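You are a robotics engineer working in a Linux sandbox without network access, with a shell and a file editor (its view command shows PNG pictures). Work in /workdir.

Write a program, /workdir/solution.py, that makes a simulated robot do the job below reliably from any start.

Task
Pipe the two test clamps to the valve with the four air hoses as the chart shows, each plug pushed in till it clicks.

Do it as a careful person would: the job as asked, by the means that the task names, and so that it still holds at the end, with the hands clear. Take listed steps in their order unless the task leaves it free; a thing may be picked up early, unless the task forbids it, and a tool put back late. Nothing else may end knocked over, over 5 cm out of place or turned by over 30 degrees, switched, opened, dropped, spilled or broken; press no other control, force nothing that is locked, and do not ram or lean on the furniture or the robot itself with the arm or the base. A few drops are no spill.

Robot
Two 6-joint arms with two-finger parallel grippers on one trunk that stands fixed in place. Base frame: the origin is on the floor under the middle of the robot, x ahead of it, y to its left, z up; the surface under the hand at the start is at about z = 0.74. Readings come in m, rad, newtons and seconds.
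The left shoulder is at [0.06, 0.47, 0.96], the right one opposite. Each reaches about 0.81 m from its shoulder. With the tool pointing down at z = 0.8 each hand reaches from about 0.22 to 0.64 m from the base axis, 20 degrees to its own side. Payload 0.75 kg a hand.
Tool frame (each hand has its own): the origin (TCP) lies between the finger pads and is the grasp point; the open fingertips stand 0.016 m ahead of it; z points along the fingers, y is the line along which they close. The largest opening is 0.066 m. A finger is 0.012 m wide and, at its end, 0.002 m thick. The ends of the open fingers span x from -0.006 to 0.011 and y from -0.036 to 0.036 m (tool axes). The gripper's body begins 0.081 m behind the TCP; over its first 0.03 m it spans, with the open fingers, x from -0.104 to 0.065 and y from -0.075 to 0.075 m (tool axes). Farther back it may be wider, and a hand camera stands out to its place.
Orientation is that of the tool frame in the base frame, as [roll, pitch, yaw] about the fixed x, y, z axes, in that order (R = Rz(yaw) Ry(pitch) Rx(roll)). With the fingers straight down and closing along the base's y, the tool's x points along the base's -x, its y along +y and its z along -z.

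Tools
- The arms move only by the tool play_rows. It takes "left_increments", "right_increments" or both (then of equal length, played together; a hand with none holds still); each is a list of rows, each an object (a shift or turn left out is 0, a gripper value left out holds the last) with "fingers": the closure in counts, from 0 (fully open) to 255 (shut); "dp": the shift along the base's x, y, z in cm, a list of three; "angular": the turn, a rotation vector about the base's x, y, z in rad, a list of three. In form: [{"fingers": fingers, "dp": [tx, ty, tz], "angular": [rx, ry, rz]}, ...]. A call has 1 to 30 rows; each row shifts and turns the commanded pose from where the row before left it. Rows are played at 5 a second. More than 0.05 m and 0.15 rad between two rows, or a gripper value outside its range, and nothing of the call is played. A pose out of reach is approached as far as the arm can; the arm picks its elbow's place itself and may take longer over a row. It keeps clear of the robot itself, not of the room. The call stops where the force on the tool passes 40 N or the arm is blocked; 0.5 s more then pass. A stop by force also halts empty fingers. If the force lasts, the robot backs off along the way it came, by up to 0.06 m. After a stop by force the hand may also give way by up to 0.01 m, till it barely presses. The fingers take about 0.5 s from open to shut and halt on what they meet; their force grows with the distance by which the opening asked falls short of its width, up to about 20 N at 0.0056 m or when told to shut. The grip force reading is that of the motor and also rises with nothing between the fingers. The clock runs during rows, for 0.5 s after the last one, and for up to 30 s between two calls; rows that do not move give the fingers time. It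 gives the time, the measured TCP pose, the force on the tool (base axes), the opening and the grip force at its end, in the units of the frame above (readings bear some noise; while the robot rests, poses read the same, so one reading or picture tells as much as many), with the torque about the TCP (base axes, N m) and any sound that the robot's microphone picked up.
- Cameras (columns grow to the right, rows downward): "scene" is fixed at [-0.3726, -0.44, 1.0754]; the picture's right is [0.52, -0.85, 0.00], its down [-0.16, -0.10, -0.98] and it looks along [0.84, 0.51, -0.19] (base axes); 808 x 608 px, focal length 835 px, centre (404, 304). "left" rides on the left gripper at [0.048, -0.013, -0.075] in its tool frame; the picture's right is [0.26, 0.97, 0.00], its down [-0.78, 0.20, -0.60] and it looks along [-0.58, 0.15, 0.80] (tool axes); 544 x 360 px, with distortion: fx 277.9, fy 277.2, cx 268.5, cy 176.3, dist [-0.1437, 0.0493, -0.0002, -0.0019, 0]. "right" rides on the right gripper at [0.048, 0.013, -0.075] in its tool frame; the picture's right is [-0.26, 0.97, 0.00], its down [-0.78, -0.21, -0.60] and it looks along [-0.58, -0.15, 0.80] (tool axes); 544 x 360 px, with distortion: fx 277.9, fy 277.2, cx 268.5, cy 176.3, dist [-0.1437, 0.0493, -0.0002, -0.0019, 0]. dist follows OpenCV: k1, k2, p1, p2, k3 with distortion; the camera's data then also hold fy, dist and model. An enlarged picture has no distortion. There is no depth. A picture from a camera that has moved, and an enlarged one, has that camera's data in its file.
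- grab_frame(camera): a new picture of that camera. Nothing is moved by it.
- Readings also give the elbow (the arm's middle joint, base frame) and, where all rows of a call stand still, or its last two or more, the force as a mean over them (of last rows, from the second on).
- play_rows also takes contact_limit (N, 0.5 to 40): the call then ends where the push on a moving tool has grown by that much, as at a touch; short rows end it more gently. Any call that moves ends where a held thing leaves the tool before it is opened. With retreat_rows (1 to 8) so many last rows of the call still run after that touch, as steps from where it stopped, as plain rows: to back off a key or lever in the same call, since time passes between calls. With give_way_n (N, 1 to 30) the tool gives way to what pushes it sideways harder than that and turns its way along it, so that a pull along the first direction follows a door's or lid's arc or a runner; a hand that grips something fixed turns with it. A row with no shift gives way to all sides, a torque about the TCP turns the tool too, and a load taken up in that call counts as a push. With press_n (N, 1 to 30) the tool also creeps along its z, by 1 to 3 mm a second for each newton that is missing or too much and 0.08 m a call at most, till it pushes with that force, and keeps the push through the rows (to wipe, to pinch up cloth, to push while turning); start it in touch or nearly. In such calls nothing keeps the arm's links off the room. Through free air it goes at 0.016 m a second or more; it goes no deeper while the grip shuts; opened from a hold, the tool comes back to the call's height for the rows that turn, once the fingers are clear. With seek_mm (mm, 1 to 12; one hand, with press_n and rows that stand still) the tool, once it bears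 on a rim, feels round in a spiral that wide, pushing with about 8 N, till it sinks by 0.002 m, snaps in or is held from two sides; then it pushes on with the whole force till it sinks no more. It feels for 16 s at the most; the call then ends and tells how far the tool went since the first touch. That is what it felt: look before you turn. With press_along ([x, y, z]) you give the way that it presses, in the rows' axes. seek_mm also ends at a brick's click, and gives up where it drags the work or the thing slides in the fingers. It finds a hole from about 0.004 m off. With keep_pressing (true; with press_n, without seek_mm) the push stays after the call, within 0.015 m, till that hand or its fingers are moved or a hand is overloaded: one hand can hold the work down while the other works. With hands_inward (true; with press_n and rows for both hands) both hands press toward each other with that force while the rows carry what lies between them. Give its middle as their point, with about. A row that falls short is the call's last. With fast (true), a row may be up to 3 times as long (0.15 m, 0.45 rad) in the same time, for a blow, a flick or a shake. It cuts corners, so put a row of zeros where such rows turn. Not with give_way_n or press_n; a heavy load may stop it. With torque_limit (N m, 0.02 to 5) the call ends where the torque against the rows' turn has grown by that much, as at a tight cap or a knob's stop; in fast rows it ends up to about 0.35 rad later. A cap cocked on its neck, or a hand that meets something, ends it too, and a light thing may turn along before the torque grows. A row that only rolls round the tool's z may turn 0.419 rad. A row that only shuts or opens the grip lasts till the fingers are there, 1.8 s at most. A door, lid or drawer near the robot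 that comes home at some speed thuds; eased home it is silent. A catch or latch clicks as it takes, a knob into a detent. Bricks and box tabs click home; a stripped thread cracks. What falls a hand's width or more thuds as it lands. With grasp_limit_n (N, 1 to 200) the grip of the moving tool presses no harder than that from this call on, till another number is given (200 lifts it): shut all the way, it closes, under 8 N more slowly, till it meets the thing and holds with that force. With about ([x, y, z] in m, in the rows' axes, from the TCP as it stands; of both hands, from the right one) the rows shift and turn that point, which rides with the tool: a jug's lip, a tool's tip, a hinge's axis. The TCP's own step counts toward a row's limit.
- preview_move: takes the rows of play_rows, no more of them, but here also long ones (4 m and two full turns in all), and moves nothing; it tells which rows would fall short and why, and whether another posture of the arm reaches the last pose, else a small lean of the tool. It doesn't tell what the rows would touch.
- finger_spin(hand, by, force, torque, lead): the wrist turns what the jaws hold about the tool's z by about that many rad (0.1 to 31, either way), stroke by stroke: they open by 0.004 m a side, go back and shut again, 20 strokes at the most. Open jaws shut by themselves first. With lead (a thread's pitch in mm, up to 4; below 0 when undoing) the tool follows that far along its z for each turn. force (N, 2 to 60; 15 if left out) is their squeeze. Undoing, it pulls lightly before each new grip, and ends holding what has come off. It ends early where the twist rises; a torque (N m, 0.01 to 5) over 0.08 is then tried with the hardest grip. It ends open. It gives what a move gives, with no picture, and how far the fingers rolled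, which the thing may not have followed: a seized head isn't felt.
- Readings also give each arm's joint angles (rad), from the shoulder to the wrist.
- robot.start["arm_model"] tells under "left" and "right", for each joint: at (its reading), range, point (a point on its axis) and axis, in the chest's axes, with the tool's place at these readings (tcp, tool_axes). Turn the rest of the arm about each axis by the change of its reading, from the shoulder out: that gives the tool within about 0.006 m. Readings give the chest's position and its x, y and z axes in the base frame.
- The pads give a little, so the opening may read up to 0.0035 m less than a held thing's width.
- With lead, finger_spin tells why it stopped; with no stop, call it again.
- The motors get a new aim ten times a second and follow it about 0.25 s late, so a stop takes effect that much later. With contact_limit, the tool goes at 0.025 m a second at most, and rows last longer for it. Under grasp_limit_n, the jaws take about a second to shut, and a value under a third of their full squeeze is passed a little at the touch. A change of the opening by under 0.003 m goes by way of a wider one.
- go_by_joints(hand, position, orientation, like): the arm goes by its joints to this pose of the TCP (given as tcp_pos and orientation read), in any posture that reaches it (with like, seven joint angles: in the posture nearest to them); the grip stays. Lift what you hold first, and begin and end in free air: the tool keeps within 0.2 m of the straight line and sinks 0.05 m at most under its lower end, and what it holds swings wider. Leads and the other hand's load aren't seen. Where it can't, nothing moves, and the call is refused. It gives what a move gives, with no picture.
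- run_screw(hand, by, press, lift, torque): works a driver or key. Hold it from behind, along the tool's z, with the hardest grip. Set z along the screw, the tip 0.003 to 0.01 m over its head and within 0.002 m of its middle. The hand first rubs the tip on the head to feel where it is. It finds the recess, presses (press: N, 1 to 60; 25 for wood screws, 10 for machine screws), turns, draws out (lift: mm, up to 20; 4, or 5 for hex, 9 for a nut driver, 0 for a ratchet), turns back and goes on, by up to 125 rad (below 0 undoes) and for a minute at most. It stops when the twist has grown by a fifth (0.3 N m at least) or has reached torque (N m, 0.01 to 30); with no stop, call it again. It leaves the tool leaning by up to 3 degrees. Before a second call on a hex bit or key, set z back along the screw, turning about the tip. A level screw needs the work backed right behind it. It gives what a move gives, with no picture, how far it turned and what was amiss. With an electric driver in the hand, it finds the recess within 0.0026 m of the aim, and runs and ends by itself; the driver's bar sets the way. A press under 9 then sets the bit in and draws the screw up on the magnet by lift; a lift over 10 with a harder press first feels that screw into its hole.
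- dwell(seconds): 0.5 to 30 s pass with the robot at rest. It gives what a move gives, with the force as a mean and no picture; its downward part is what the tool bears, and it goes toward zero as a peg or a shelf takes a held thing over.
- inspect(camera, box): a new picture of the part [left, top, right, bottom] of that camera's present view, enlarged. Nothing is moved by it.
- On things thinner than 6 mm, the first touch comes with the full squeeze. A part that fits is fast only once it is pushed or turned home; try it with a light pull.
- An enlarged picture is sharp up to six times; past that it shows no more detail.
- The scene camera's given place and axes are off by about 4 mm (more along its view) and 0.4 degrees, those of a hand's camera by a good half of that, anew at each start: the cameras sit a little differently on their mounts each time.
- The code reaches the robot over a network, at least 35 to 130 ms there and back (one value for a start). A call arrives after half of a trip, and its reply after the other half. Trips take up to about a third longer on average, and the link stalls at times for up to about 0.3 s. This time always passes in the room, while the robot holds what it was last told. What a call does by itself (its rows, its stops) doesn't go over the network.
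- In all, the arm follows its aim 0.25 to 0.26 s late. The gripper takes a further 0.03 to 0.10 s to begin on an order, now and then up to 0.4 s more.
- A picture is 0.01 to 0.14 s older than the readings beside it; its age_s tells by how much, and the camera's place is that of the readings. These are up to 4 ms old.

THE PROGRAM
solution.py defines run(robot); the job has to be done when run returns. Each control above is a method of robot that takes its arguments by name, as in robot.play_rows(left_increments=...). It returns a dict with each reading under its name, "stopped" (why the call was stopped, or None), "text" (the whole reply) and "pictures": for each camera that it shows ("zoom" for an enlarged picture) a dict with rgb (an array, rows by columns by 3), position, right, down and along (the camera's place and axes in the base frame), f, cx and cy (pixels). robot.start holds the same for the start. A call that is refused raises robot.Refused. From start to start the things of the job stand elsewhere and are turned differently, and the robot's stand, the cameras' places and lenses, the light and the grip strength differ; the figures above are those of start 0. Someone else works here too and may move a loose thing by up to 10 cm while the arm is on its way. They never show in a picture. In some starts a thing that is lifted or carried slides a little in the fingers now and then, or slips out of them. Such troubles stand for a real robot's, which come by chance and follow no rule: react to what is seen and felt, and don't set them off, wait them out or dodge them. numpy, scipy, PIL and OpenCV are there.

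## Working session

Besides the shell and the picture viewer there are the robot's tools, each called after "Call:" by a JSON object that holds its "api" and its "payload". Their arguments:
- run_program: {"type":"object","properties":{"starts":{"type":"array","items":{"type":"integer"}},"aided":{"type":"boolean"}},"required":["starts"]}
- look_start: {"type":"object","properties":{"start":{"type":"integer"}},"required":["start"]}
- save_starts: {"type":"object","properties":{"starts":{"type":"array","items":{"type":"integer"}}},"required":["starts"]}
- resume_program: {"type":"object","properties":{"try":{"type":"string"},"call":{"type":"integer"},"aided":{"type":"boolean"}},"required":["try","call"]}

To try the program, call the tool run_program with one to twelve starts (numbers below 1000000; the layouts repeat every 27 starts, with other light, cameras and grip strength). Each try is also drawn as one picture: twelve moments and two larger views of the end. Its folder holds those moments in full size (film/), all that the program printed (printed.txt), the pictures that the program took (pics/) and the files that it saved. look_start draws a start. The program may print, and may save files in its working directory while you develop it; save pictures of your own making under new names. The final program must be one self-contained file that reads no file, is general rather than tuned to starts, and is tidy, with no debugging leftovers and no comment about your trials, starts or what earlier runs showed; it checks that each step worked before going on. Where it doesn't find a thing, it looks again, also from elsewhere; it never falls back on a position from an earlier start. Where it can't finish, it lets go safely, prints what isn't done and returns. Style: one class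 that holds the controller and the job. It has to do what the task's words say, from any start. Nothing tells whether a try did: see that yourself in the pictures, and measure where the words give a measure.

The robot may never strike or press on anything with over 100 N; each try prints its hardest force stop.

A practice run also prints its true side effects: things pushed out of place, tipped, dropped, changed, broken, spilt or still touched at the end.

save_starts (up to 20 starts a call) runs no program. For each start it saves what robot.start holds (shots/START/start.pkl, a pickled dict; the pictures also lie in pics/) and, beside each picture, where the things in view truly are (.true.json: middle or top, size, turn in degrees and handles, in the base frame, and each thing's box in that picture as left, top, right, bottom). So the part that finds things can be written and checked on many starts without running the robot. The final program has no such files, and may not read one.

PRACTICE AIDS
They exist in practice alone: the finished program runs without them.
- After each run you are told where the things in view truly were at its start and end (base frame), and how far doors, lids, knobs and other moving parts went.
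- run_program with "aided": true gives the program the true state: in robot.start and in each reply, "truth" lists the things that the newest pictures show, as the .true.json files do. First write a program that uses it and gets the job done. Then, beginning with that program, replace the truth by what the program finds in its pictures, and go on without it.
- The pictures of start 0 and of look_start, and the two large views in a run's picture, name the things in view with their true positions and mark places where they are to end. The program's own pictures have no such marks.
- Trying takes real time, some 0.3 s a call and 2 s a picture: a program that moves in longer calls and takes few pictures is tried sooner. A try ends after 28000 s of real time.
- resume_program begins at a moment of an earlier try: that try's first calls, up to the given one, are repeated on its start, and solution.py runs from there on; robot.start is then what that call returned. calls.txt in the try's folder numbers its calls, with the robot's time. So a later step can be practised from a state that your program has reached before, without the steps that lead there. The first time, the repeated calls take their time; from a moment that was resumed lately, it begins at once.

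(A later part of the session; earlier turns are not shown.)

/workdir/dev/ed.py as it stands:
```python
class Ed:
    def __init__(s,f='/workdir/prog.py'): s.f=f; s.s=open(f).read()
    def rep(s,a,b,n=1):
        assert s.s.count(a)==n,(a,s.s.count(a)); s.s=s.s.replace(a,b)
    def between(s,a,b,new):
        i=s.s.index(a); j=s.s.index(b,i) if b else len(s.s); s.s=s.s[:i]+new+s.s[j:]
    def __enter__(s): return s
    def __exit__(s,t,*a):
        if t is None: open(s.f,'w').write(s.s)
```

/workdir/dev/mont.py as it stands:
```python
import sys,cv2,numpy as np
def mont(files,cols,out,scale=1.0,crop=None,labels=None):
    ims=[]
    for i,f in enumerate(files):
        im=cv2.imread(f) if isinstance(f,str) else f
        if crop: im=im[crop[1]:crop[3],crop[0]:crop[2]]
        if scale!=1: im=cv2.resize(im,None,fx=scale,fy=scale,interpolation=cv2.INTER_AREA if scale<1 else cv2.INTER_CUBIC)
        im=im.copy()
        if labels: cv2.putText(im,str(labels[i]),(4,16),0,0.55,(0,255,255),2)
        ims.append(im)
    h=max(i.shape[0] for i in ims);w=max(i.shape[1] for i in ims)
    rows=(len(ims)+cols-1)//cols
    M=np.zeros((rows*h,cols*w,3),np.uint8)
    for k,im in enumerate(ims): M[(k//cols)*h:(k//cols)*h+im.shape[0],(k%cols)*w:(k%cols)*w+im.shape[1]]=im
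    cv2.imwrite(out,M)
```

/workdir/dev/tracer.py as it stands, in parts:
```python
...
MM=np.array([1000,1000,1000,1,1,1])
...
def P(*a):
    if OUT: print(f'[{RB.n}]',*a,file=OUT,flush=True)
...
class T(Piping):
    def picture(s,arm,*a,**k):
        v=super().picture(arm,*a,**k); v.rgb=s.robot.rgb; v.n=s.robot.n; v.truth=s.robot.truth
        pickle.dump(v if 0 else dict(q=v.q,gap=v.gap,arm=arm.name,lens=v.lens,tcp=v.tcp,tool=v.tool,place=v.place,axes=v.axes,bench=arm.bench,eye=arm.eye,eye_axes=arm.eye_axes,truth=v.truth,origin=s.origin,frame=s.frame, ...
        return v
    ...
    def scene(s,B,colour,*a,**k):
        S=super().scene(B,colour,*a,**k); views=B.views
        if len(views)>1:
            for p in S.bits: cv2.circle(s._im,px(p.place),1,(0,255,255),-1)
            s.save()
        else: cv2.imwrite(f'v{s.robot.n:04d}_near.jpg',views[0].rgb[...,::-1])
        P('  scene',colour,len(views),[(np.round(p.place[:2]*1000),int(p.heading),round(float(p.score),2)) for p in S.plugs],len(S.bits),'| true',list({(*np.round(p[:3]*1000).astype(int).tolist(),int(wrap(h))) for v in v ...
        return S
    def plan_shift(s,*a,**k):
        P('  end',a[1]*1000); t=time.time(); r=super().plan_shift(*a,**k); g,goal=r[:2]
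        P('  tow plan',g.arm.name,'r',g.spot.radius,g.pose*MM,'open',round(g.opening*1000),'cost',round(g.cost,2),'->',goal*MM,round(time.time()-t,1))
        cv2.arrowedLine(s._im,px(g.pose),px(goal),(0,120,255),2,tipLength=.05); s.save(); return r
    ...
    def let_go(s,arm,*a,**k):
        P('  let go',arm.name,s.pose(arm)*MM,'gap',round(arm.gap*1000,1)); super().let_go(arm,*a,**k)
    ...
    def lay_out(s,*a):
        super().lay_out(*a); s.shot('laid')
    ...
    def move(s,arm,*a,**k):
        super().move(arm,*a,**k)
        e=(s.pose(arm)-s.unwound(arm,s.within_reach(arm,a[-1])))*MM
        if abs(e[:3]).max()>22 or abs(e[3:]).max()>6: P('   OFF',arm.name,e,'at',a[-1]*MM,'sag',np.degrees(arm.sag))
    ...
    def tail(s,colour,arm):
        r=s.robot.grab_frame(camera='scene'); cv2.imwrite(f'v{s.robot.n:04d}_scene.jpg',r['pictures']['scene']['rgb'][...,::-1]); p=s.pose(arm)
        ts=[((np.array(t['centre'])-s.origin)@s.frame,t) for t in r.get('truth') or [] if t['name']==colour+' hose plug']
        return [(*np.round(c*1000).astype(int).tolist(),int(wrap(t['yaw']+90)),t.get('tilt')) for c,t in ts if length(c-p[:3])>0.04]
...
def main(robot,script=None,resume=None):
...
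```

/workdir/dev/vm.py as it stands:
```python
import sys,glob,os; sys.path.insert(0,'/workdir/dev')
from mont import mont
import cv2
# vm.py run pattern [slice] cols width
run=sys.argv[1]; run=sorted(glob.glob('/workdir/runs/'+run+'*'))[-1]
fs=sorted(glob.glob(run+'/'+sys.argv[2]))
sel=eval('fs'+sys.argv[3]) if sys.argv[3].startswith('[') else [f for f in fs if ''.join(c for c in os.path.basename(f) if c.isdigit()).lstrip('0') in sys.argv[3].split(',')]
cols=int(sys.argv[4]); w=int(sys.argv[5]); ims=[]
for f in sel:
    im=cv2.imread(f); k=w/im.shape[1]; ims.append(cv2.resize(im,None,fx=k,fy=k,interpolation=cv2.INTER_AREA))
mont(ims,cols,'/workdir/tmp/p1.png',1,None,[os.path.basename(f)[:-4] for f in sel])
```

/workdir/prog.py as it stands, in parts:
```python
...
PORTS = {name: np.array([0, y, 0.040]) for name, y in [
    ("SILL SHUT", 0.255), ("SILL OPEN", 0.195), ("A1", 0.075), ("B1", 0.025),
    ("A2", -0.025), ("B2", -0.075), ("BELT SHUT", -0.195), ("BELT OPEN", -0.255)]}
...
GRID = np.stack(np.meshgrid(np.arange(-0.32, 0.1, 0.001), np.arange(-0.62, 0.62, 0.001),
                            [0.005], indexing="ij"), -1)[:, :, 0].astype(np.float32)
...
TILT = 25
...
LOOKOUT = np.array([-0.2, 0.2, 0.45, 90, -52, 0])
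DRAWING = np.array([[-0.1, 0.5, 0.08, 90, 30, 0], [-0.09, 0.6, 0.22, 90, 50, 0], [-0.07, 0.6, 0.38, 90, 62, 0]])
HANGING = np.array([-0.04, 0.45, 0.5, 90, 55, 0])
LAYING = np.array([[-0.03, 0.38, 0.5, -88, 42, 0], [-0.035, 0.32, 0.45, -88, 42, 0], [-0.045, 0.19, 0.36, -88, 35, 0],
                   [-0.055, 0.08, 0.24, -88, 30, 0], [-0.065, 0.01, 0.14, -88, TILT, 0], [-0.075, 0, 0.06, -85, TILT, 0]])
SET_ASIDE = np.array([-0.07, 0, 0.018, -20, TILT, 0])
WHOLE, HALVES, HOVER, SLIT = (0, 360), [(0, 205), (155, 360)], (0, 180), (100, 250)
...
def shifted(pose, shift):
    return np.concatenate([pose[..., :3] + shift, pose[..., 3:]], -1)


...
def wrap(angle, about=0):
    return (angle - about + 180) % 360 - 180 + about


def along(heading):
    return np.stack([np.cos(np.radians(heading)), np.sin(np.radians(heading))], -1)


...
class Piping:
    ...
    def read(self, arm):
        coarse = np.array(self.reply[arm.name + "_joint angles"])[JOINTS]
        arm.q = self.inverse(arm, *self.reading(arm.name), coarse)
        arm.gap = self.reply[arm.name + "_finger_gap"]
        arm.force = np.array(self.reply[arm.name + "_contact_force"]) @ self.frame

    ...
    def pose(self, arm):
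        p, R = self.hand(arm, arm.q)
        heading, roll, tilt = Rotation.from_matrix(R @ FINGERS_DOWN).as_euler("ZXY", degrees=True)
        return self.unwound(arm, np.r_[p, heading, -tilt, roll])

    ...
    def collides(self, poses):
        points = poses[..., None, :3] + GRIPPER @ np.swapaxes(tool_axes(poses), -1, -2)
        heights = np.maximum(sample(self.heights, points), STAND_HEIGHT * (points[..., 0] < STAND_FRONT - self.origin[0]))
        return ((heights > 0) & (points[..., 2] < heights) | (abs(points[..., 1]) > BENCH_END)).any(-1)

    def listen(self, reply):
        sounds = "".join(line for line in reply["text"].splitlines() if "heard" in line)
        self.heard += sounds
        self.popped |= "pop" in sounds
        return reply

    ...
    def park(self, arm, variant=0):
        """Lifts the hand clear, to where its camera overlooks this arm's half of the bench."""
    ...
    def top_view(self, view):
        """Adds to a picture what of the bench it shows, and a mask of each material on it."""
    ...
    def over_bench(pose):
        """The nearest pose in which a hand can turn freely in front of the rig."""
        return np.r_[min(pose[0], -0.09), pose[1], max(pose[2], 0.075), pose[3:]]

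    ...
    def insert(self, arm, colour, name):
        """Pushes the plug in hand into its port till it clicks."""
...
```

View /workdir/tmp/p1.png

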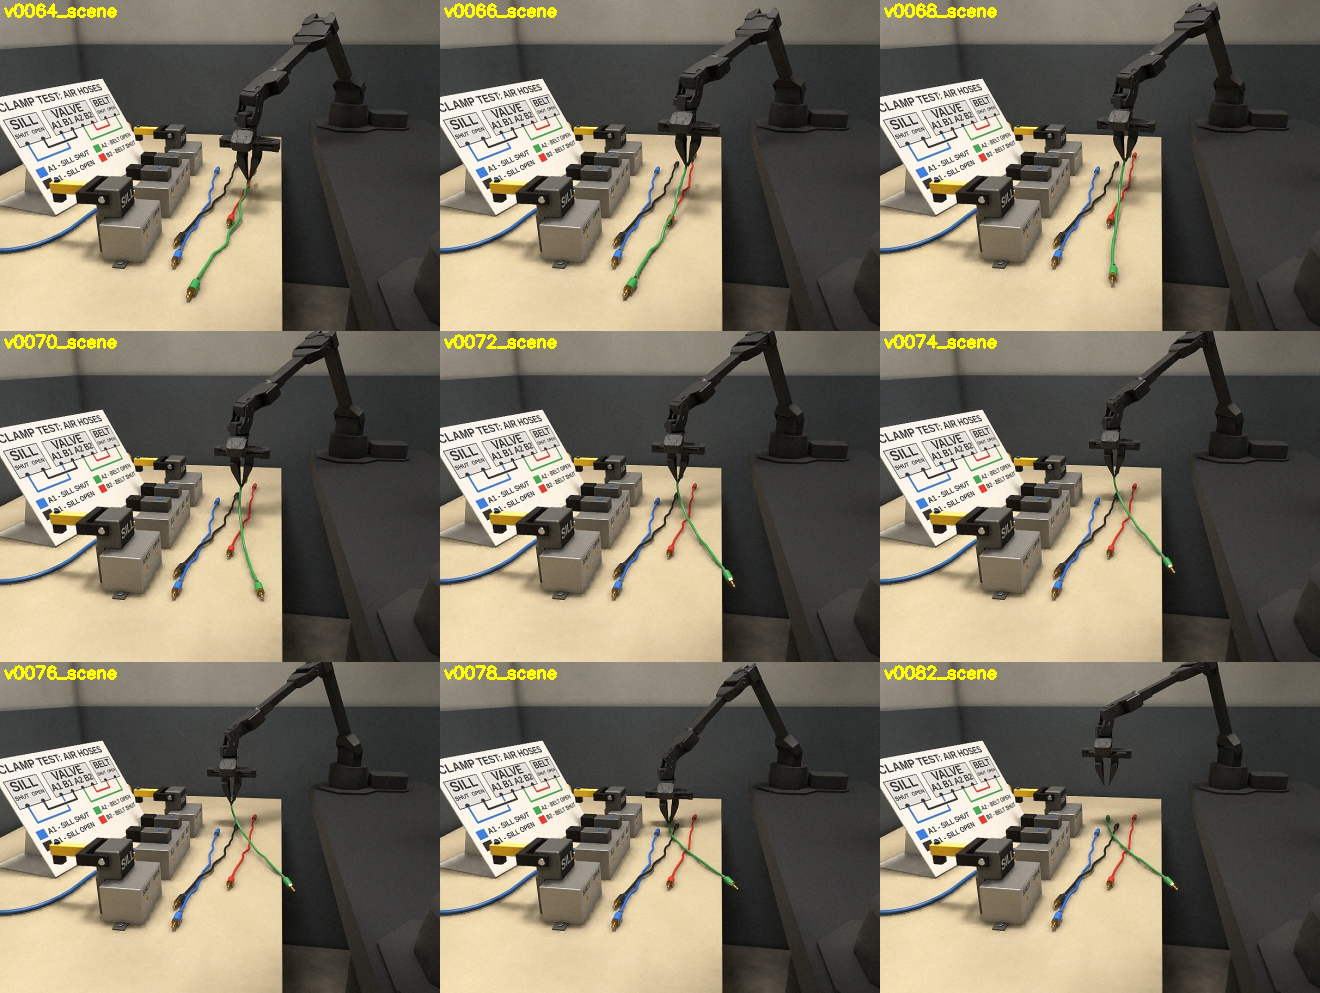

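```bash
cd /workdir; cat dev/sm.py | head -30; for d in runs/04[6-9]_* runs/05[0-2]_*; do [ -f $d/out.txt ] && grep -q "END\|cap" $d/out.txt && grep -q "eyes" $d/out.txt && echo $d $(grep -c "ATTEMPT" $d/out.txt) ; done | tr '\n' ' '; echo; for d in runs/05[0-2]_*; do echo $d; grep -A2 "ATTEMPT shift" $d/out.txt | grep -v "^--" | sed 's/ \+/ /g; s/\[ /[/g; s/ \]/]/g; s/\. / /g' | paste - - - | sed 's/\[[0-9]*\] //2g; s/ATTEMPT shift//; s/tow plan//; s/open [0-9]* //' | cut -c1-170; done
```

```text
import sys,glob,re
# one-line story per run
for run in sorted(glob.glob('/workdir/runs/'+sys.argv[1]+'*'),key=lambda r:int(r.split('start')[-1])):
    o=[]; last=''
    for l in open(run+'/out.txt'):
        m=re.match(r'\[(\d+)\]',l); n=m.group(1) if m else ''
        m=re.search(r"ATTEMPT (\w+) \[(.*)\]",l)
        if m: a=m.group(2).replace("'",'').split(', '); o.append(f"{n}:"+('~'+a[0] if m.group(1)=='shift' else a[-1].replace(' ','')))
        m=re.match(r"\[\d+\]       \[ *(\S+).*F \[ *(\S+)",l)
        if m: last=m.groups()
        if 'HEARD' in l: o.append('(%d,%d)'%tuple(round(float(x)) for x in last) if 'snap' in l and 0 else '' if 'snap' in l else '<'+l.split('heard:')[-1].strip()+'>')
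        if 'pushed' in l: o.append(('' if 'True' in l else 'FAIL')+'(%d,%d)'%tuple(round(float(x)) for x in last))
        if 'RECOVER' in l: o.append('!'+l.split('Error')[-1].strip()[6:70])
        if 'HANGS' in l: o.append('HANGS')
        if 'BEHIND' in l: o.append('BEHIND')
        if 'close NONE' in l: o.append('?')
        if 'END' in l: o.append(l.split(']')[-1].strip())
        if 'Error' in l and 'RECOVER' not in l: o.append(l.strip()[:100])
    print(run.split('/')[-1],' '.join(x for x in o if x))
runs/048_start1 10 runs/048_start11 10 runs/048_start12 13 runs/048_start15 5 runs/048_start17 13 runs/050_start13 9 runs/050_start14 9 runs/050_start15 11 runs/050_start17 12 runs/050_start18 10 runs/050_start5 10 runs/051_start17 10 runs/051_start19 9 runs/051_start22 13 runs/051_start23 8 runs/051_start24 14 runs/051_start25 14 runs/052_start0 12 runs/052_start10 11 runs/052_start24 10 runs/052_start25 10 runs/052_start26 14 runs/052_start4 10 
runs/050_start13
[38]  ['blue']	end [-9 330 7.5]	 left r 0.0075 [-8.7 332 16 80 0 0.] cost 0.0 -> [-80 370 20 90 0 0.] 1.1
runs/050_start14
[435]  ['green']	end [-145 -77 7.5]	 right r 0.0033 [-144.6 -38.4 16 88.3 0 0.] cost 1.0 -> [-120 -130 20 115 0 0.] 3.6
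runs/050_start15
[155]  ['green']	end [-72 -85 7.5]	 right r 0.0033 [-99.1 50.5 17 97.8 25 0.] cost 1.62 -> [-140 -110 21 115 25 0.] 2.9
[185]  ['green']	end [-19 -168 7.5]	 right r 0.0033 [-89.4 -170.1 16 160.4 0 0.] cost 1.0 -> [-100 -230 20 115 0 0.] 3.2
runs/050_start17
[38]  ['black']	end [-15.6 113.6 3.3]	 right r 0.0033 [-38.4 -134 17.2 78.1 0 -10.] cost 1.44 -> [-200 -90 21.2 65 0 0.] 1.1
[68]  ['black']	end [-45.5 89.3 3.3]	 left r 0.0033 [-80.8 62.8 16 -139.9 0 0.] cost 1.0 -> [-100 90 20 -115 0 0.] 4.5
[99]  ['blue']	end [4 324 7.5]	 left r 0.0075 [4.3 326 16 80 0 0.] cost 0.0 -> [-80 350 20 90 0 0.] 1.4
[245]  ['green']	end [-235 -97 7.5]	 right r 0.0075 [-234.1 -95.2 16 64 0 0.] cost 0.0 -> [-160 -150 20 115 0 0.] 6.1
[519]  ['black']	end [-581.8 265.9 3.3]	RECOVER RuntimeError('the black hose offers no hold')
[525]  ['black']	end [-172.7 105.9 3.3]	 left r 0.0033 [-172.3 102.7 16 327.6 0 0.] cost 4.0 -> [-160 150 20 -115 0 0.] 0.1
runs/050_start18
[38]  ['black']	end [-31 100 7.5]	 left r 0.0075 [-35.5 101.5 19.2 96 0 -20.] cost 1.78 -> [-100 90 23.2 65 0 0.] 0.5
[66]  ['blue']	end [-64.8 282.4 3.3]	 left r 0.0033 [-64.2 254.4 16 91.2 0 0.] cost 1.0 -> [-100 290 20 90 0 0.] 2.5
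runs/050_start5
[38]  ['blue']	end [-172 291 7.5]	 left r 0.0075 [-171 289.3 16 300 0 0.] cost 0.0 -> [-140 330 20 -115 0 0.] 4.3
[434]  ['red']	end [-231 -429 7.5]	 right r 0.0033 [-181.9 -366 16 62.3 0 0.] cost 1.0 -> [-100 -410 20 65 0 0.] 3.0
runs/051_start17
[38]  ['black']	end [-15.4 88.7 3.3]	 right r 0.0033 [-36.5 -123.9 16 79 0 0.] cost 1.0 -> [-100 -50 20 90 0 0.] 0.5
[67]  ['blue']	end [5 326 7.5]	 left r 0.0075 [5.5 327.9 16 76 0 0.] cost 0.0 -> [-80 350 20 65 0 0.] 0.8
runs/051_start19
[276]  ['blue']	end [-27 228 7.5]	 left r 0.0033 [-33.1 141.6 16 262.1 0 0.] cost 1.0 -> [-80 250 20 -90 0 0.] 0.8
runs/051_start22
[150]  ['red']	end [-213 -364 7.5]	 right r 0.0075 [-207.2 -370.2 20.3 -80 -20 -20.] cost 1.78 -> [-120 -470 24.3 -90 -20 0.] 0.1
[355]  ['blue']	end [-221 436 7.5]	 left r 0.0033 [-201 370.5 17.8 281.2 0 -20.] cost 2.78 -> [-100 370 21.8 -90 0 0.] 1.1
[382]  ['blue']	end [-220 436 7.5]	 left r 0.0033 [-204.8 392.9 18.8 283.5 -20 -20.] cost 3.28 -> [-120 390 22.8 -90 -20 0.] 1.2
[409]  ['blue']	end [-221 436 7.5]	 left r 0.0033 [-198 331.9 17.8 83.6 0 20.] cost 2.78 -> [-120 330 21.8 90 0 0.] 1.0
[434]  ['blue']	end [-220 436 7.5]	 left r 0.0033 [-186.3 236.3 17.1 104.9 0 10.] cost 1.44 -> [-120 250 21.1 90 0 0.] 1.1
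runs/051_start23
runs/051_start24
[190]  ['blue']	end [-49 197 7.5]	 left r 0.0033 [-46.9 156.1 17.2 93.9 0 -10.] cost 1.44 -> [-80 230 21.2 90 0 0.] 1.1
[348]  ['blue']	end [-106 180 7.5]	 left r 0.0033 [-122.7 132.1 16 293.6 0 0.] cost 1.0 -> [-80 230 20 -90 0 0.] 3.0
[374]  ['green']	end [-37.9 -211.2 3.3]	 right r 0.0033 [-49.7 -166.4 18 100.1 -20 -10.] cost 2.44 -> [-100 -230 22 115 -20 0.] 1.6
[407]  ['blue']	end [-162.2 153.7 3.3]	 left r 0.0033 [-151.3 97.9 16 101 0 0.] cost 1.0 -> [-100 230 20 90 0 0.] 3.0
[640]  ['blue']	end [-482 15 3.3]	 left r 0.0033 [-206.6 -15.4 16 353.2 0 0.] cost 1.0 -> [-140 210 20 -90 0 0.] 1.3
[667]  ['blue']	end [-481.2 -44.9 3.3]	 left r 0.0033 [-238 -7 16 8.9 0 0.] cost 1.0 -> [-140 230 20 -90 0 0.] 1.4
runs/051_start25
[38]  ['red']	end [-222 -203 7.5]	RECOVER RuntimeError('the red hose offers no hold')
[44]  ['black']	end [-120.3 151.4 3.3]	 left r 0.0033 [-115.2 81.4 16 82 0 0.] cost 1.0 -> [-120 390 20 90 0 0.] 2.8
[71]  ['red']	end [-222 -201 7.5]	RECOVER RuntimeError('the red hose offers no hold')
[77]  ['green']	end [-14 -112 7.5]	 right r 0.0075 [-15.3 -118.5 19 -84 -20 10.] cost 0.44 -> [-80 -350 23 -90 -20 0.] 1.6
[104]  ['red']	end [-221 -204 7.5]	RECOVER RuntimeError('the red hose offers no hold')
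[218]  ['red']	end [-222 -201 7.5]	RECOVER RuntimeError('the red hose offers no hold')
[338]  ['blue']	end [-143 -7 7.5]	 left r 0.0075 [-142.8 -9 16 276 0 0.] cost 0.0 -> [-80 230 20 -115 0 0.] 3.5
[485]  ['red']	end [-222 -201 7.5]	RECOVER RuntimeError('the red hose offers no hold')
runs/052_start0
[266]  ['green']	end [-88 -127 7.5]	 right r 0.0075 [-91.8 -131.8 17.1 -104 -20 0.] cost 3.0 -> [-80 -230 21.1 -65 -20 0.] 1.2
[485]  ['green']	end [-100 -207 7.5]	 right r 0.0033 [-96.5 -172.4 16 83.2 0 0.] cost 1.0 -> [-100 -110 20 115 0 0.] 2.6
runs/052_start10
[38]  ['green']	end [-176 -108 7.5]	 right r 0.0033 [-156.6 -39.6 16 81.2 0 0.] cost 1.0 -> [-80 -310 20 90 0 0.] 4.1
[306]  ['blue']	end [-33 279 7.5]	 left r 0.0075 [-34.8 285.4 19 88 -20 -10.] cost 0.44 -> [-80 350 23 90 -20 0.] 1.4
[334]  ['black']	end [-95.3 238.3 3.3]	 left r 0.0033 [-87.2 125.5 16 96.5 0 0.] cost 1.0 -> [-120 250 20 90 0 0.] 2.8
runs/052_start24
[382]  ['green']	end [-36.6 -201.3 3.3]	 right r 0.0033 [-50.3 -151.1 17.2 103.2 0 -10.] cost 1.44 -> [-140 -110 21.2 90 0 0.] 1.4
[412]  ['green']	end [-146 -168 7.5]	 right r 0.0075 [-146.3 -170 16 -100 0 0.] cost 0.0 -> [-120 -130 20 -65 0 0.] 2.3
runs/052_start25
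[38]  ['red']	end [-221 -204 7.5]	 right r 0.0075 [-215.2 -205.8 19.7 -88 0 -25.] cost 2.78 -> [-120 -370 23.7 -90 0 0.] 0.1
[64]  ['black']	end [-114 171.3 3.3]	 left r 0.0033 [-110.7 91.6 16 84 0 0.] cost 1.0 -> [-120 390 20 90 0 0.] 2.6
[92]  ['green']	end [-14 -109 7.5]	 right r 0.0033 [-41.6 -16.1 17.2 99 0 -10.] cost 1.44 -> [-80 -250 21.2 90 0 0.] 0.8
[354]  ['blue']	end [-155 211 7.5]	 left r 0.0075 [-154.4 209.1 16 288 0 0.] cost 0.0 -> [-100 450 20 -90 0 0.] 3.2
runs/052_start26
[153]  ['black']	end [-161 148 7.5]	 left r 0.0075 [-159.7 146.5 16 312 0 0.] cost 0.0 -> [-120 190 20 -115 0 0.] 1.4
[182]  ['blue']	end [27 325 7.5]	 left r 0.0075 [30.5 329.4 17.1 52 -20 0.] cost 0.0 -> [-80 410 21.1 65 -20 0.] 2.5
[272]  ['blue']	end [-78 413 7.5]	 left r 0.0075 [-83.9 414.7 17.1 140 -20 0.] cost 3.0 -> [-120 390 21.1 90 -20 0.] 1.3
[298]  ['blue']	end [-138 406 7.5]	 left r 0.0033 [-47.7 296.7 16 84 0 0.] cost 1.0 -> [-80 290 20 90 0 0.] 1.7
[324]  ['blue']	end [-197 377 7.5]	 left r 0.0075 [-196 374 16 340 0 0.] cost 3.0 -> [-120 410 20 -90 0 0.] 1.9
[421]  ['green']	end [69 357 7.5]	 left r 0.0033 [-182.4 301.2 16 346.3 0 0.] cost 1.0 -> [-120 30 20 -90 0 0.] 1.6
runs/052_start4
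[38]  ['black']	end [-27 129 7.5]	 left r 0.0075 [-30.7 131.1 19 88 0 -18.] cost 1.44 -> [-80 350 23 90 0 0.] 0.4
[410]  ['green']	end [-94 -200 7.5]	 right r 0.0033 [-99.1 -133.4 16 100.7 0 0.] cost 1.0 -> [-100 -70 20 115 0 0.] 3.7
```

```bash
cd /workdir; python3 - <<'E'
import sys,glob,cv2; sys.path.insert(0,'dev')
from mont import mont
ims=[cv2.imread(f'runs/056_start47/v{n:04d}_scene.jpg')[230:580,280:620] for n in (64,66,68,70)]
mont(ims,4,'tmp/p1.png',1)
E
cat > solution.py <<'E'
import sys; sys.path[:0]=['/workdir','/workdir/dev']
import tracer
from tracer import *
def script(C):
    C.reply=C.robot.start
    for a in C.arms: C.read(a); a.aim=a.q+a.sag
    arm=C.arms[1]; p=C.pose(arm); tracer.P('start',p*MM,C.tail('green',arm))
    p[2]=.025
    for k in range(7):
        C.move(arm,shifted(p,np.r_[-.025*k*along(p[3]),0]),pace=.018); tracer.P(C.pose(arm)*MM,C.tail('green',arm))
    p=C.pose(arm); p[2]=.09
    for k in range(4):
        C.move(arm,shifted(p,np.r_[-.025*k*along(p[3]),0]),pace=.018); tracer.P(C.pose(arm)*MM,C.tail('green',arm))
def run(robot): tracer.main(robot,script,resume=("055_start47",63))
E
```

```text
(no output)
```

View /workdir/tmp/p1.png

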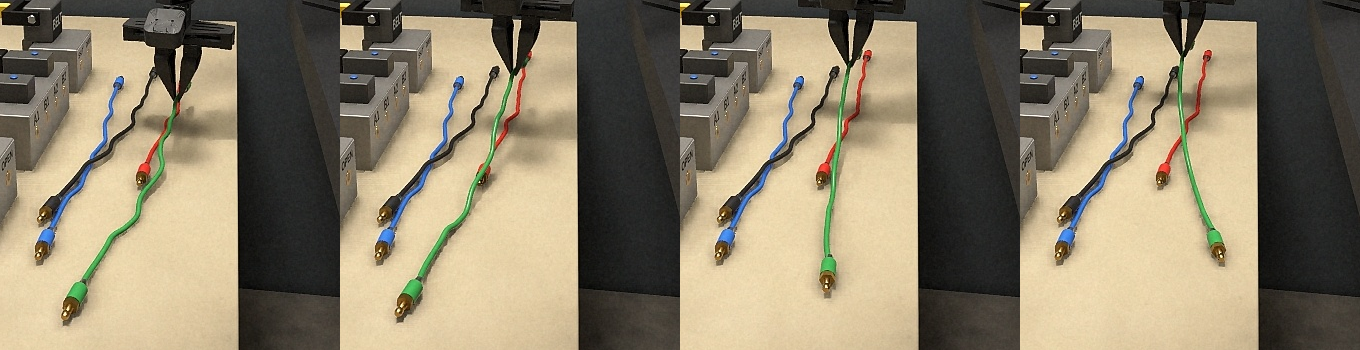

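Call:
{"api": "resume_program", "payload": {"try": "054_start47", "call": 87, "aided": true}}

```text
start 47: the program ran to its end; ended at 149 s after 23 calls; force stops 0; side effects: rig green is still touched; picture: runs/057_start47/film.png
truly, at the start (base frame, m): blue air hose middle [0.468, 0.041, 0.743]; blue hose plug middle [0.474, 0.279, 0.747], turned 0.0 degrees; blue hose plug middle [0.473, -0.197, 0.747], turned 180.0 degrees; black air hose middle [0.511, -0.128, 0.743]; black hose plug middle [0.508, 0.11, 0.747], turned 2.0 degrees; black hose plug middle [0.525, -0.366, 0.747], turned -178.0 degrees; green air hose middle [0.383, 0.128, 0.743]; green hose plug middle [0.424, 0.363, 0.747], turned -8.0 degrees; green hose plug middle [0.354, -0.108, 0.747], turned 172.0 degrees; red air hose middle [0.376, -0.121, 0.743]; red hose plug middle [0.393, 0.116, 0.747], turned -3.0 degrees; red hose plug middle [0.37, -0.359, 0.747], turned 177.0 degrees
truly, at the end (base frame, m): blue air hose middle [0.468, 0.041, 0.743]; blue hose plug middle [0.474, 0.279, 0.748], turned 0.0 degrees; blue hose plug middle [0.473, -0.197, 0.748], turned 180.0 degrees; black air hose middle [0.442, -0.022, 0.745]; black hose plug middle [0.486, 0.212, 0.748], turned -10.0 degrees; black hose plug middle [0.42, -0.259, 0.748], turned 176.0 degrees; green air hose middle [0.284, -0.194, 0.692]; green hose plug middle [0.261, -0.182, 0.471], turned 58.0 degrees; green hose plug middle [0.325, -0.329, 0.819], turned 171.0 degrees; red air hose middle [0.376, -0.121, 0.743]; red hose plug middle [0.393, 0.116, 0.747], turned -3.0 degrees; red hose plug middle [0.37, -0.359, 0.747], turned 177.0 degrees
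fitted 0
```

```bash
cd /workdir; cat runs/057_start47/out.txt | cut -c1-170
```

```text
[64] start [-167.3  -57.7   56.3   82.8    0.6   -0.1] [(-100, 348, 9, 82, 90), (-171, -120, 43, -98, 85)]
[66] [-164.9  -55.3   39.8   82.9    1.6   -0.9] [(-108, 355, 9, 80, 90), (-168, -117, 24, -100, 85)]
[68] [-169.6  -81.2   30.    82.8    0.7   -0.4] [(-140, 332, 9, 91, 90), (-174, -143, 16, -98, 85)]
[70] [-173.5 -106.2   28.8   82.9    0.9   -0.1] [(-259, 296, -3, 121, 77), (-177, -167, 15, -99, 86)]
[72] [-177.4 -130.6   27.9   82.7    0.9   -0.1] [(-259, 272, -3, 121, 77), (-182, -192, 14, -99, 86)]
[74] [-179.3 -157.1   27.5   83.     0.7   -0.1] [(-259, 247, -3, 120, 76), (-183, -219, 14, -99, 86)]
[76] [-183.3 -181.3   27.1   83.1    0.8   -0. ] [(-259, 223, -4, 120, 76), (-188, -243, 14, -99, 86)]
[78] [-186.7 -204.8   27.3   82.6    0.7    0. ] [(-259, 201, -4, 119, 76), (-192, -266, 14, -99, 86)]
[80] [-183.  -203.5   89.8   82.7    0.9   -0.5] [(-289, 70, -166, -150, 17), (-188, -264, 77, 95, 89)]
[82] [-189.8 -229.6   91.9   82.4    0.5   -0. ] [(-281, -44, -253, 161, 16), (-196, -290, 79, -100, 87)]
[84] [-193.4 -254.    92.8   82.5    0.7    0.1] [(-270, -133, -265, 150, 3), (-200, -315, 80, -99, 86)]
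[86] [-197.1 -279.4   92.5   82.6    0.7    0.2] [(-265, -178, -267, 147, 8), (-204, -340, 80, -99, 86)]
[86] END fitted 0 t 148.7 real 37
```

```bash
cd /workdir; cat > solution.py <<'E'
import sys; sys.path[:0]=['/workdir','/workdir/dev']
import tracer
from tracer import *
def look(C,arm,colour):
    other=C.arms[arm.side>0]; v=C.top_view(C.picture(other,HALVES[0])); cv2.imwrite(f'v{C.robot.n:04d}_look.jpg',C.robot.rgb[...,::-1])
    m=v.masks[colour]; pts=GRID[m]
    tracer.P('   seen',len(pts),'min x',pts[:,0].min()*1000 if len(pts) else None,'near edge',(pts[:,0]<C.edge+.045).sum())
def script(C):
    C.reply=C.robot.start
    for a in C.arms: C.read(a); a.aim=a.q+a.sag
    arm=C.arms[1]; p=C.pose(arm); tracer.P('start',p*MM,C.tail('green',arm))
    goal=np.array([-.08,-.29,.02,90,0,0]); lift=[0,0,.07]
    a=C.over_bench(shifted(p,[0,0,.03])); b=C.over_bench(shifted(goal,lift))
    C.move(arm,a,b,pace=.018); C.move(arm,goal,pace=.018); tracer.P(C.pose(arm)*MM,C.tail('green',arm)); look(C,arm,'green')
    for k in range(2):
        goal=goal+[0,0,0,-20,0,0]
        C.move(arm,shifted(goal,[0,0,.02]),pace=.018); tracer.P('turn',C.pose(arm)*MM,C.tail('green',arm))
        goal=goal+[0,-.04,0,0,0,0]
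        C.move(arm,shifted(goal,[0,0,.02]),goal,pace=.018); tracer.P('tow',C.pose(arm)*MM,C.tail('green',arm)); look(C,arm,'green')
    C.let_go(arm); tracer.P(C.tail('green',arm))
def run(robot): tracer.main(robot,script,resume=("055_start47",63))
E
```

```text
(no output)
```

Call:
{"api": "resume_program", "payload": {"try": "054_start47", "call": 87, "aided": true}}

```text
start 47: the program ran to its end; ended at 153 s after 19 calls; force stops 0; side effects: rig green is still touched; picture: runs/058_start47/film.png
truly, at the start (base frame, m): blue air hose middle [0.468, 0.041, 0.743]; blue hose plug middle [0.474, 0.279, 0.747], turned 0.0 degrees; blue hose plug middle [0.473, -0.197, 0.747], turned 180.0 degrees; black air hose middle [0.511, -0.128, 0.743]; black hose plug middle [0.508, 0.11, 0.747], turned 2.0 degrees; black hose plug middle [0.525, -0.366, 0.747], turned -178.0 degrees; green air hose middle [0.383, 0.128, 0.743]; green hose plug middle [0.424, 0.363, 0.747], turned -8.0 degrees; green hose plug middle [0.354, -0.108, 0.747], turned 172.0 degrees; red air hose middle [0.376, -0.121, 0.743]; red hose plug middle [0.393, 0.116, 0.747], turned -3.0 degrees; red hose plug middle [0.37, -0.359, 0.747], turned 177.0 degrees
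truly, at the end (base frame, m): blue air hose middle [0.468, 0.041, 0.743]; blue hose plug middle [0.474, 0.279, 0.748], turned 0.0 degrees; blue hose plug middle [0.473, -0.197, 0.748], turned 180.0 degrees; black air hose middle [0.442, -0.022, 0.745]; black hose plug middle [0.486, 0.212, 0.748], turned -10.0 degrees; black hose plug middle [0.419, -0.259, 0.748], turned 175.0 degrees; green air hose middle [0.344, -0.271, 0.783]; green hose plug middle [0.229, -0.211, 0.603], turned 80.0 degrees; green hose plug middle [0.443, -0.418, 0.869], turned 159.0 degrees; red air hose middle [0.376, -0.121, 0.743]; red hose plug middle [0.393, 0.116, 0.747], turned -3.0 degrees; red hose plug middle [0.37, -0.359, 0.747], turned 177.0 degrees
fitted 0
```

```bash
cd /workdir; cat runs/058_start47/out.txt | cut -c1-170;  python3 dev/vm.py 058_start47 'v*.jpg' '[1:]' 3 400
```

```text
[64] start [-167.3  -57.7   56.3   82.8    0.6   -0.1] [(-100, 348, 9, 82, 90), (-171, -120, 43, -98, 85)]
[67] [ -81.7 -288.8   28.2   90.2    0.4   -0.3] [(-312, -151, -173, -170, 6), (-81, -353, 16, -91, 86)]
[68]    seen 183 min x -250.0 near edge 183
[70] turn [ -78.  -288.9   41.5   70.6    0.4   -0.4] [(-337, -138, -155, -172, 16), (-98, -349, 29, -111, 86)]
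[72] tow [ -84.5 -330.9   21.3   69.9   -0.     0.1] [(-309, -152, -152, 149, 10), (-105, -391, 10, -111, 86)]
[73]    seen 0 min x None near edge 0
[75] turn [ -76.7 -330.1   40.8   50.1    0.8   -0.7] [(-317, -147, -138, 147, 16), (-115, -379, 28, -132, 85)]
[77] tow [ -82.4 -370.    22.    49.9   -0.2    0.2] [(-312, -145, -125, 136, 20), (-123, -419, 11, -131, 86)]
[78]    seen 0 min x None near edge 0
[78]   let go right [ -82.4 -370.    22.    49.9   -0.2    0.2] gap 4.6
[82] [(-298, -222, -136, 169, 11), (-87, -430, 130, -111, 79)]
[82] END fitted 0 t 153.3 real 45
```

View /workdir/tmp/p1.png

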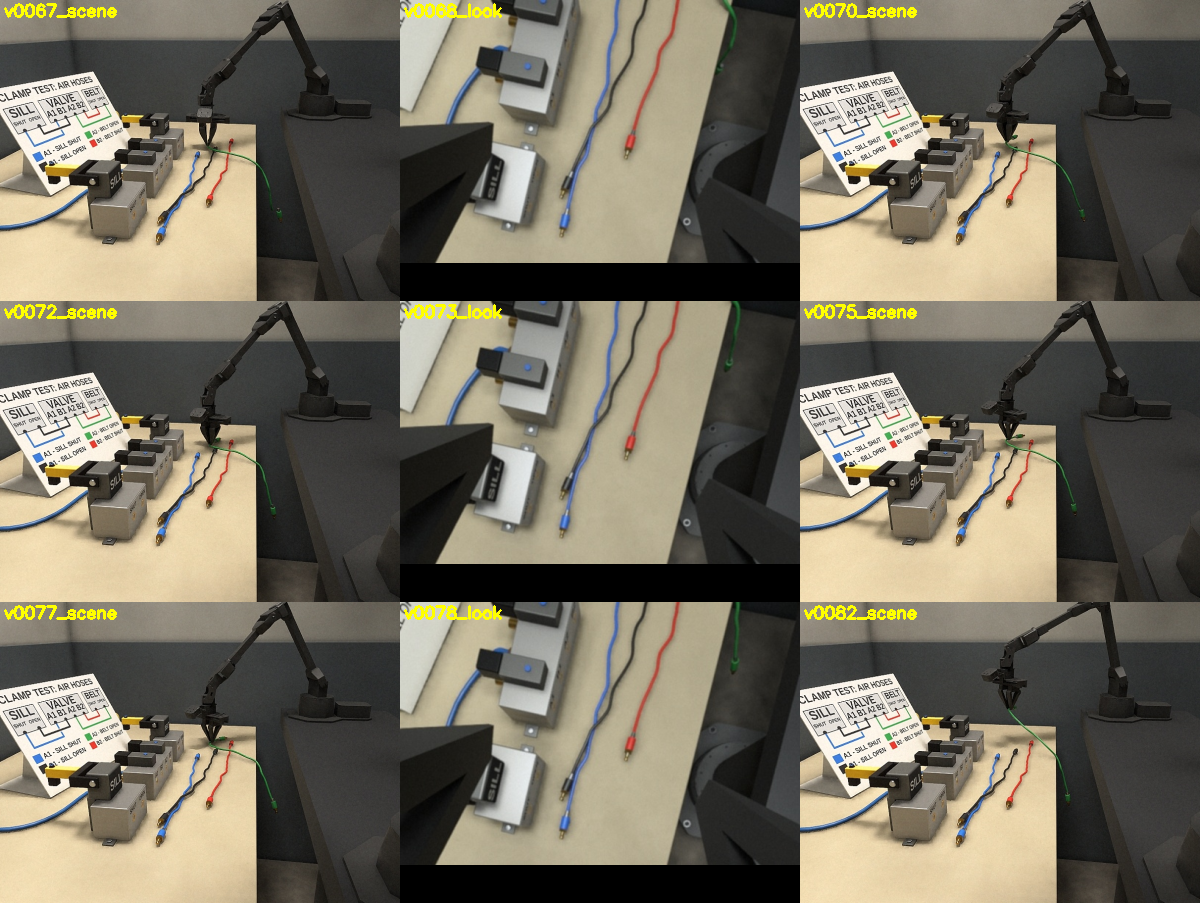

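```bash
cd /workdir/dev; cat > e54.py <<'E'
from ed import Ed
with Ed() as e:
    e.rep('''                if not self.collides(drops[choice]):
                    best = (cost[choice], grip, drops[choice])
                    break
''','''                if not self.collides(drops[choice]):
                    best = (cost[choice], grip, drops[choice], abs(wrap(grip.pose[3] - forwards)) > 90)
                    break
''')
    e.rep('''        """The grip and goal that leave the end of the hose best placed for the arm that fits it."""''',
          '''        """The grip and goal that leave the end of the hose best placed for the arm that fits it.

        Also gives whether the hand then faces away from that end.
        """''')
    e.rep('''        """Carries the end of a hose to a free place within its arm's reach."""
        planned, goal = self.plan_shift(scene, end)''','''        """Carries the end of a hose to a free place within its arm's reach.

        A hose curls as it slides, so it is laid out anew if its tail has swung to the bench's edge.
        """
        planned, goal, backwards = self.plan_shift(scene, end)''')
    e.rep('''        self.move(arm, goal, pace=0.018)
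        self.let_go(arm)
''','''        self.move(arm, goal, pace=0.018)
        for _ in range(LAYINGS):
            if scene.anchors or not self.hangs_over(arm, scene.colour):
                break
            self.lay_out(arm, 0, backwards)
            self.move(arm, np.r_[-0.1, 0, goal[2], self.pose(arm)[3], goal[4:]])
        self.let_go(arm)
''')
    e.between('    def lay_out(self','    # ---- Plugging in','''    def lay_out(self, arm, y, backwards=False):
        """Lifts the whole hose by the end in hand and lays it down from its tail to this y.

        A hose that trails towards the middle is first drawn out from under the others.
        """
        pose, laying = self.pose(arm), shifted(LAYING * arm.mirror, [0, y, 0])
        if backwards:
            laying[:, 3:5] = laying[:, 3:5] * [1, -1] + [180, 0]
            lifting = [np.r_[pose[:2], 0.3, pose[3], 0, 0], np.r_[laying[0, :4], 0, 0]]
        elif wrap(pose[3]) * arm.side > 30:
            lifting = [way for way in DRAWING * arm.mirror if (way[1] - pose[1]) * arm.side > 0] + [HANGING * arm.mirror]
        else:
            lifting = [np.r_[pose[:2] - 0.1 * along(pose[3]), 0.3, pose[3], 45, 0]]
        self.move(arm, *lifting, laying[0], pace=0.02)
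        self.listen(self.robot.dwell(seconds=3))
        self.move(arm, *laying[1:], pace=0.02)

    def hangs_over(self, arm, colour):
        """Whether the hose in hand comes to the bench's edge, as the other hand sees it."""
        other = self.arms[arm.side > 0]
        self.park(other)
        views = [self.picture(other, rows) for rows in HALVES]
        self.move(other, LOOKOUT * other.mirror, pace=0.035)
        views.append(self.picture(other, HOVER))
        return any(self.top_view(view).masks[colour][GRID[..., 0] < self.edge + 0.03].sum() > 50 for view in views)

''')
    e.rep('''            for _ in range(4):
                self.lay_out(arm, PORTS[name])
''','''            for _ in range(LAYINGS):
                self.lay_out(arm, PORTS[name][1])
                self.move(arm, np.r_[LAYING[-1, 0], PORTS[name][1], LAYING[-1, 2], 0, TILT, 0], pace=0.012)
                arm.put_down = shifted(SET_ASIDE * arm.mirror, [0, PORTS[name][1], 0])
''')
    e.rep('ROUNDS = 30','ROUNDS, LAYINGS = 30, 4')
E
python3 e54.py; cd ..; cat > solution.py <<'E'
import sys; sys.path[:0]=['/workdir','/workdir/dev']
import tracer
from tracer import *
def script(C):
    C.reply=C.robot.start
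    for a in C.arms: C.read(a); a.aim=a.q+a.sag
    arm=C.arms[1]; p=C.pose(arm); tracer.P('start',p*MM,C.tail('green',arm))
    goal=np.array([-.08,-.29,.02,90,0,0]); lift=[0,0,.07]
    a=C.over_bench(shifted(p,[0,0,.03])); b=C.over_bench(shifted(goal,lift))
    C.move(arm,a,b,pace=.018); C.move(arm,goal,pace=.018); tracer.P(C.pose(arm)*MM,C.tail('green',arm))
    for k in range(3):
        if not C.hangs_over(arm,'green') and k>1: break
        C.lay_out(arm,0,True)
        C.move(arm, np.r_[-0.1, 0, goal[2], C.pose(arm)[3], goal[4:]]); tracer.P(C.pose(arm)*MM,C.tail('green',arm))
    C.let_go(arm); tracer.P(C.tail('green',arm))
def run(robot): tracer.main(robot,script,resume=("055_start47",63))
E
```

```text
(no output)
```

Call:
{"api": "resume_program", "payload": {"try": "054_start47", "call": 87, "aided": true}}

```text
start 47: the program ran to its end; ended at 203 s after 38 calls; force stops 0; side effects: none; picture: runs/059_start47/film.png
truly, at the start (base frame, m): blue air hose middle [0.468, 0.041, 0.743]; blue hose plug middle [0.474, 0.279, 0.747], turned 0.0 degrees; blue hose plug middle [0.473, -0.197, 0.747], turned 180.0 degrees; black air hose middle [0.511, -0.128, 0.743]; black hose plug middle [0.508, 0.11, 0.747], turned 2.0 degrees; black hose plug middle [0.525, -0.366, 0.747], turned -178.0 degrees; green air hose middle [0.383, 0.128, 0.743]; green hose plug middle [0.424, 0.363, 0.747], turned -8.0 degrees; green hose plug middle [0.354, -0.108, 0.747], turned 172.0 degrees; red air hose middle [0.376, -0.121, 0.743]; red hose plug middle [0.393, 0.116, 0.747], turned -3.0 degrees; red hose plug middle [0.37, -0.359, 0.747], turned 177.0 degrees
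truly, at the end (base frame, m): blue air hose middle [0.468, 0.041, 0.743]; blue hose plug middle [0.474, 0.279, 0.748], turned 1.0 degrees; blue hose plug middle [0.473, -0.197, 0.748], turned 180.0 degrees; black air hose middle [0.451, -0.027, 0.745]; black hose plug middle [0.485, 0.209, 0.748], turned -8.0 degrees; black hose plug middle [0.436, -0.264, 0.748], turned 173.0 degrees; green air hose middle [0.483, -0.153, 0.747]; green hose plug middle [0.539, -0.385, 0.748], turned -166.0 degrees; green hose plug middle [0.44, 0.079, 0.748], turned -2.0 degrees; red air hose middle [0.384, -0.122, 0.743]; red hose plug middle [0.393, 0.116, 0.748], turned -2.0 degrees; red hose plug middle [0.37, -0.36, 0.748], turned 172.0 degrees; hose chart middle [0.85, -0.079, 0.873], turned -102.0 degrees
fitted 0
```

```bash
cd /workdir; cat runs/059_start47/out.txt | cut -c1-170
```

```text
[64] start [-167.3  -57.7   56.3   82.8    0.6   -0.1] [(-100, 348, 9, 82, 90), (-171, -120, 43, -98, 85)]
[67] [ -81.4 -289.3   27.8   90.5    0.4   -0.2] [(-324, -147, -168, -170, 10), (-80, -353, 15, -91, 86)]
[71]   HANGS
[77]   shot laid [('blue', -51, 267, 9, 90), ('blue', -55, -209, 9, -90), ('black', -40, 198, 9, 80), ('black', -87, -275, 9, -95), ('green', -97, -411, 9, -97), ('green'
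[78]    OFF right [ 9.3 13.  38.2 -0.3 -4.1  2.5] at [-100.     0.    20.   -92.1    0.     0. ] sag [ 0.2 -0.2  1.3 -1.9 -2.2  0.8]
[79] [-97.3   4.5  58.2 -92.3  -4.1   2.5] [(-90, -410, 9, -96, 90), (-88, 61, 49, 92, 91)]
[84]   tail fine
[90]   shot laid [('blue', -51, 267, 9, 90), ('blue', -55, -209, 9, -90), ('black', -40, 197, 9, 79), ('black', -94, -276, 9, -97), ('green', 13, -406, 9, -73), ('green',
[91]    OFF right [10.7 14.8 39.9 -0.3 -3.8  2.4] at [-100.     0.    20.   -91.9    0.     0. ] sag [ 0.2 -0.2  1.3 -1.9 -2.2  0.8]
[92] [-95.8   6.3  59.9 -92.2  -3.8   2.4] [(16, -397, 9, -75, 90), (-86, 63, 51, 91, 90)]
[97]   tail fine
[97]   let go right [-95.7   6.6  60.9 -92.1  -3.7   2.5] gap 4.6
[101] [(10, -398, 9, -76, 90), (-87, 67, 9, 88, 86)]
[101] END fitted 0 t 202.6 real 122
```

View /workdir/runs/059_start47/film.png

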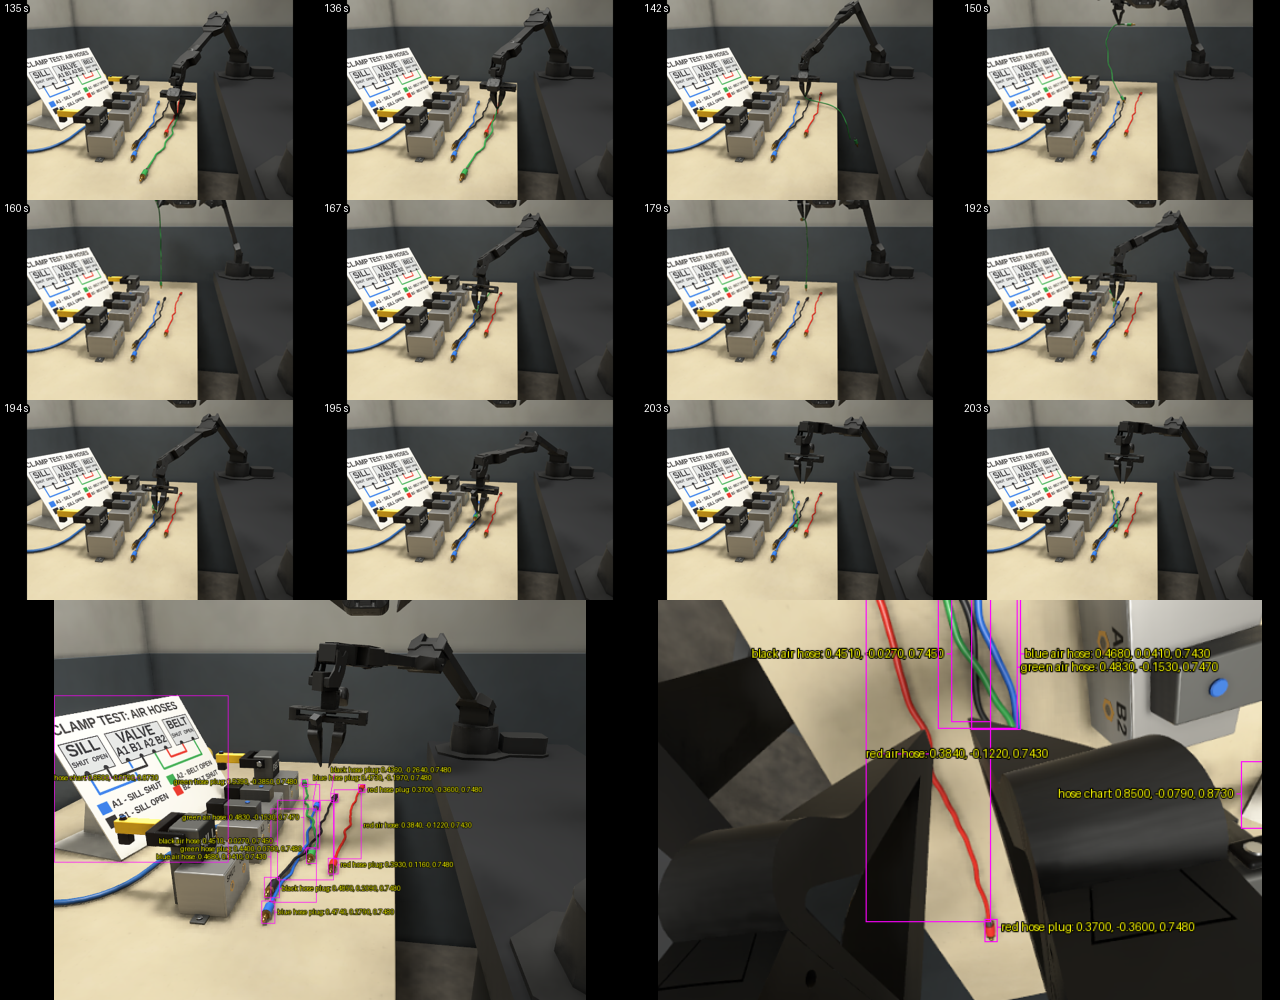

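```bash
cd /workdir/dev; cat > e55.py <<'E'
from ed import Ed
with Ed() as e:
    e.rep('''            self.move(arm, np.r_[-0.1, 0, goal[2], self.pose(arm)[3], goal[4:]])
''','''            self.move(arm, shifted(self.pose(arm), [-0.01, 0, -0.025]))
''')
E
python3 e55.py; cd ..; python3 dev/sm.py 052_start0; python3 dev/vm.py 052_start0 'v*top.png' '[0:8]' 2 700
```

```text
052_start0 38:B2 (11,3) 98:BELTSHUT (14,4) 148:A1 (14,-2) 211:SILLSHUT ? (16,-1) 266:~green 294:A2 !right fingers do not hold what they should') 321:A2 !right fingers do not hold what they should') 348:A2 !right fingers do not hold what they should') 375:B1 (16,-3) 434:SILLOPEN (13,-4) 485:~green !right fingers do not hold what they should') 515:A2 ? ? ? !old on the green hose where it was seen') if s._setbacks>=CAP: raise SystemError('cap') SystemError: cap
```

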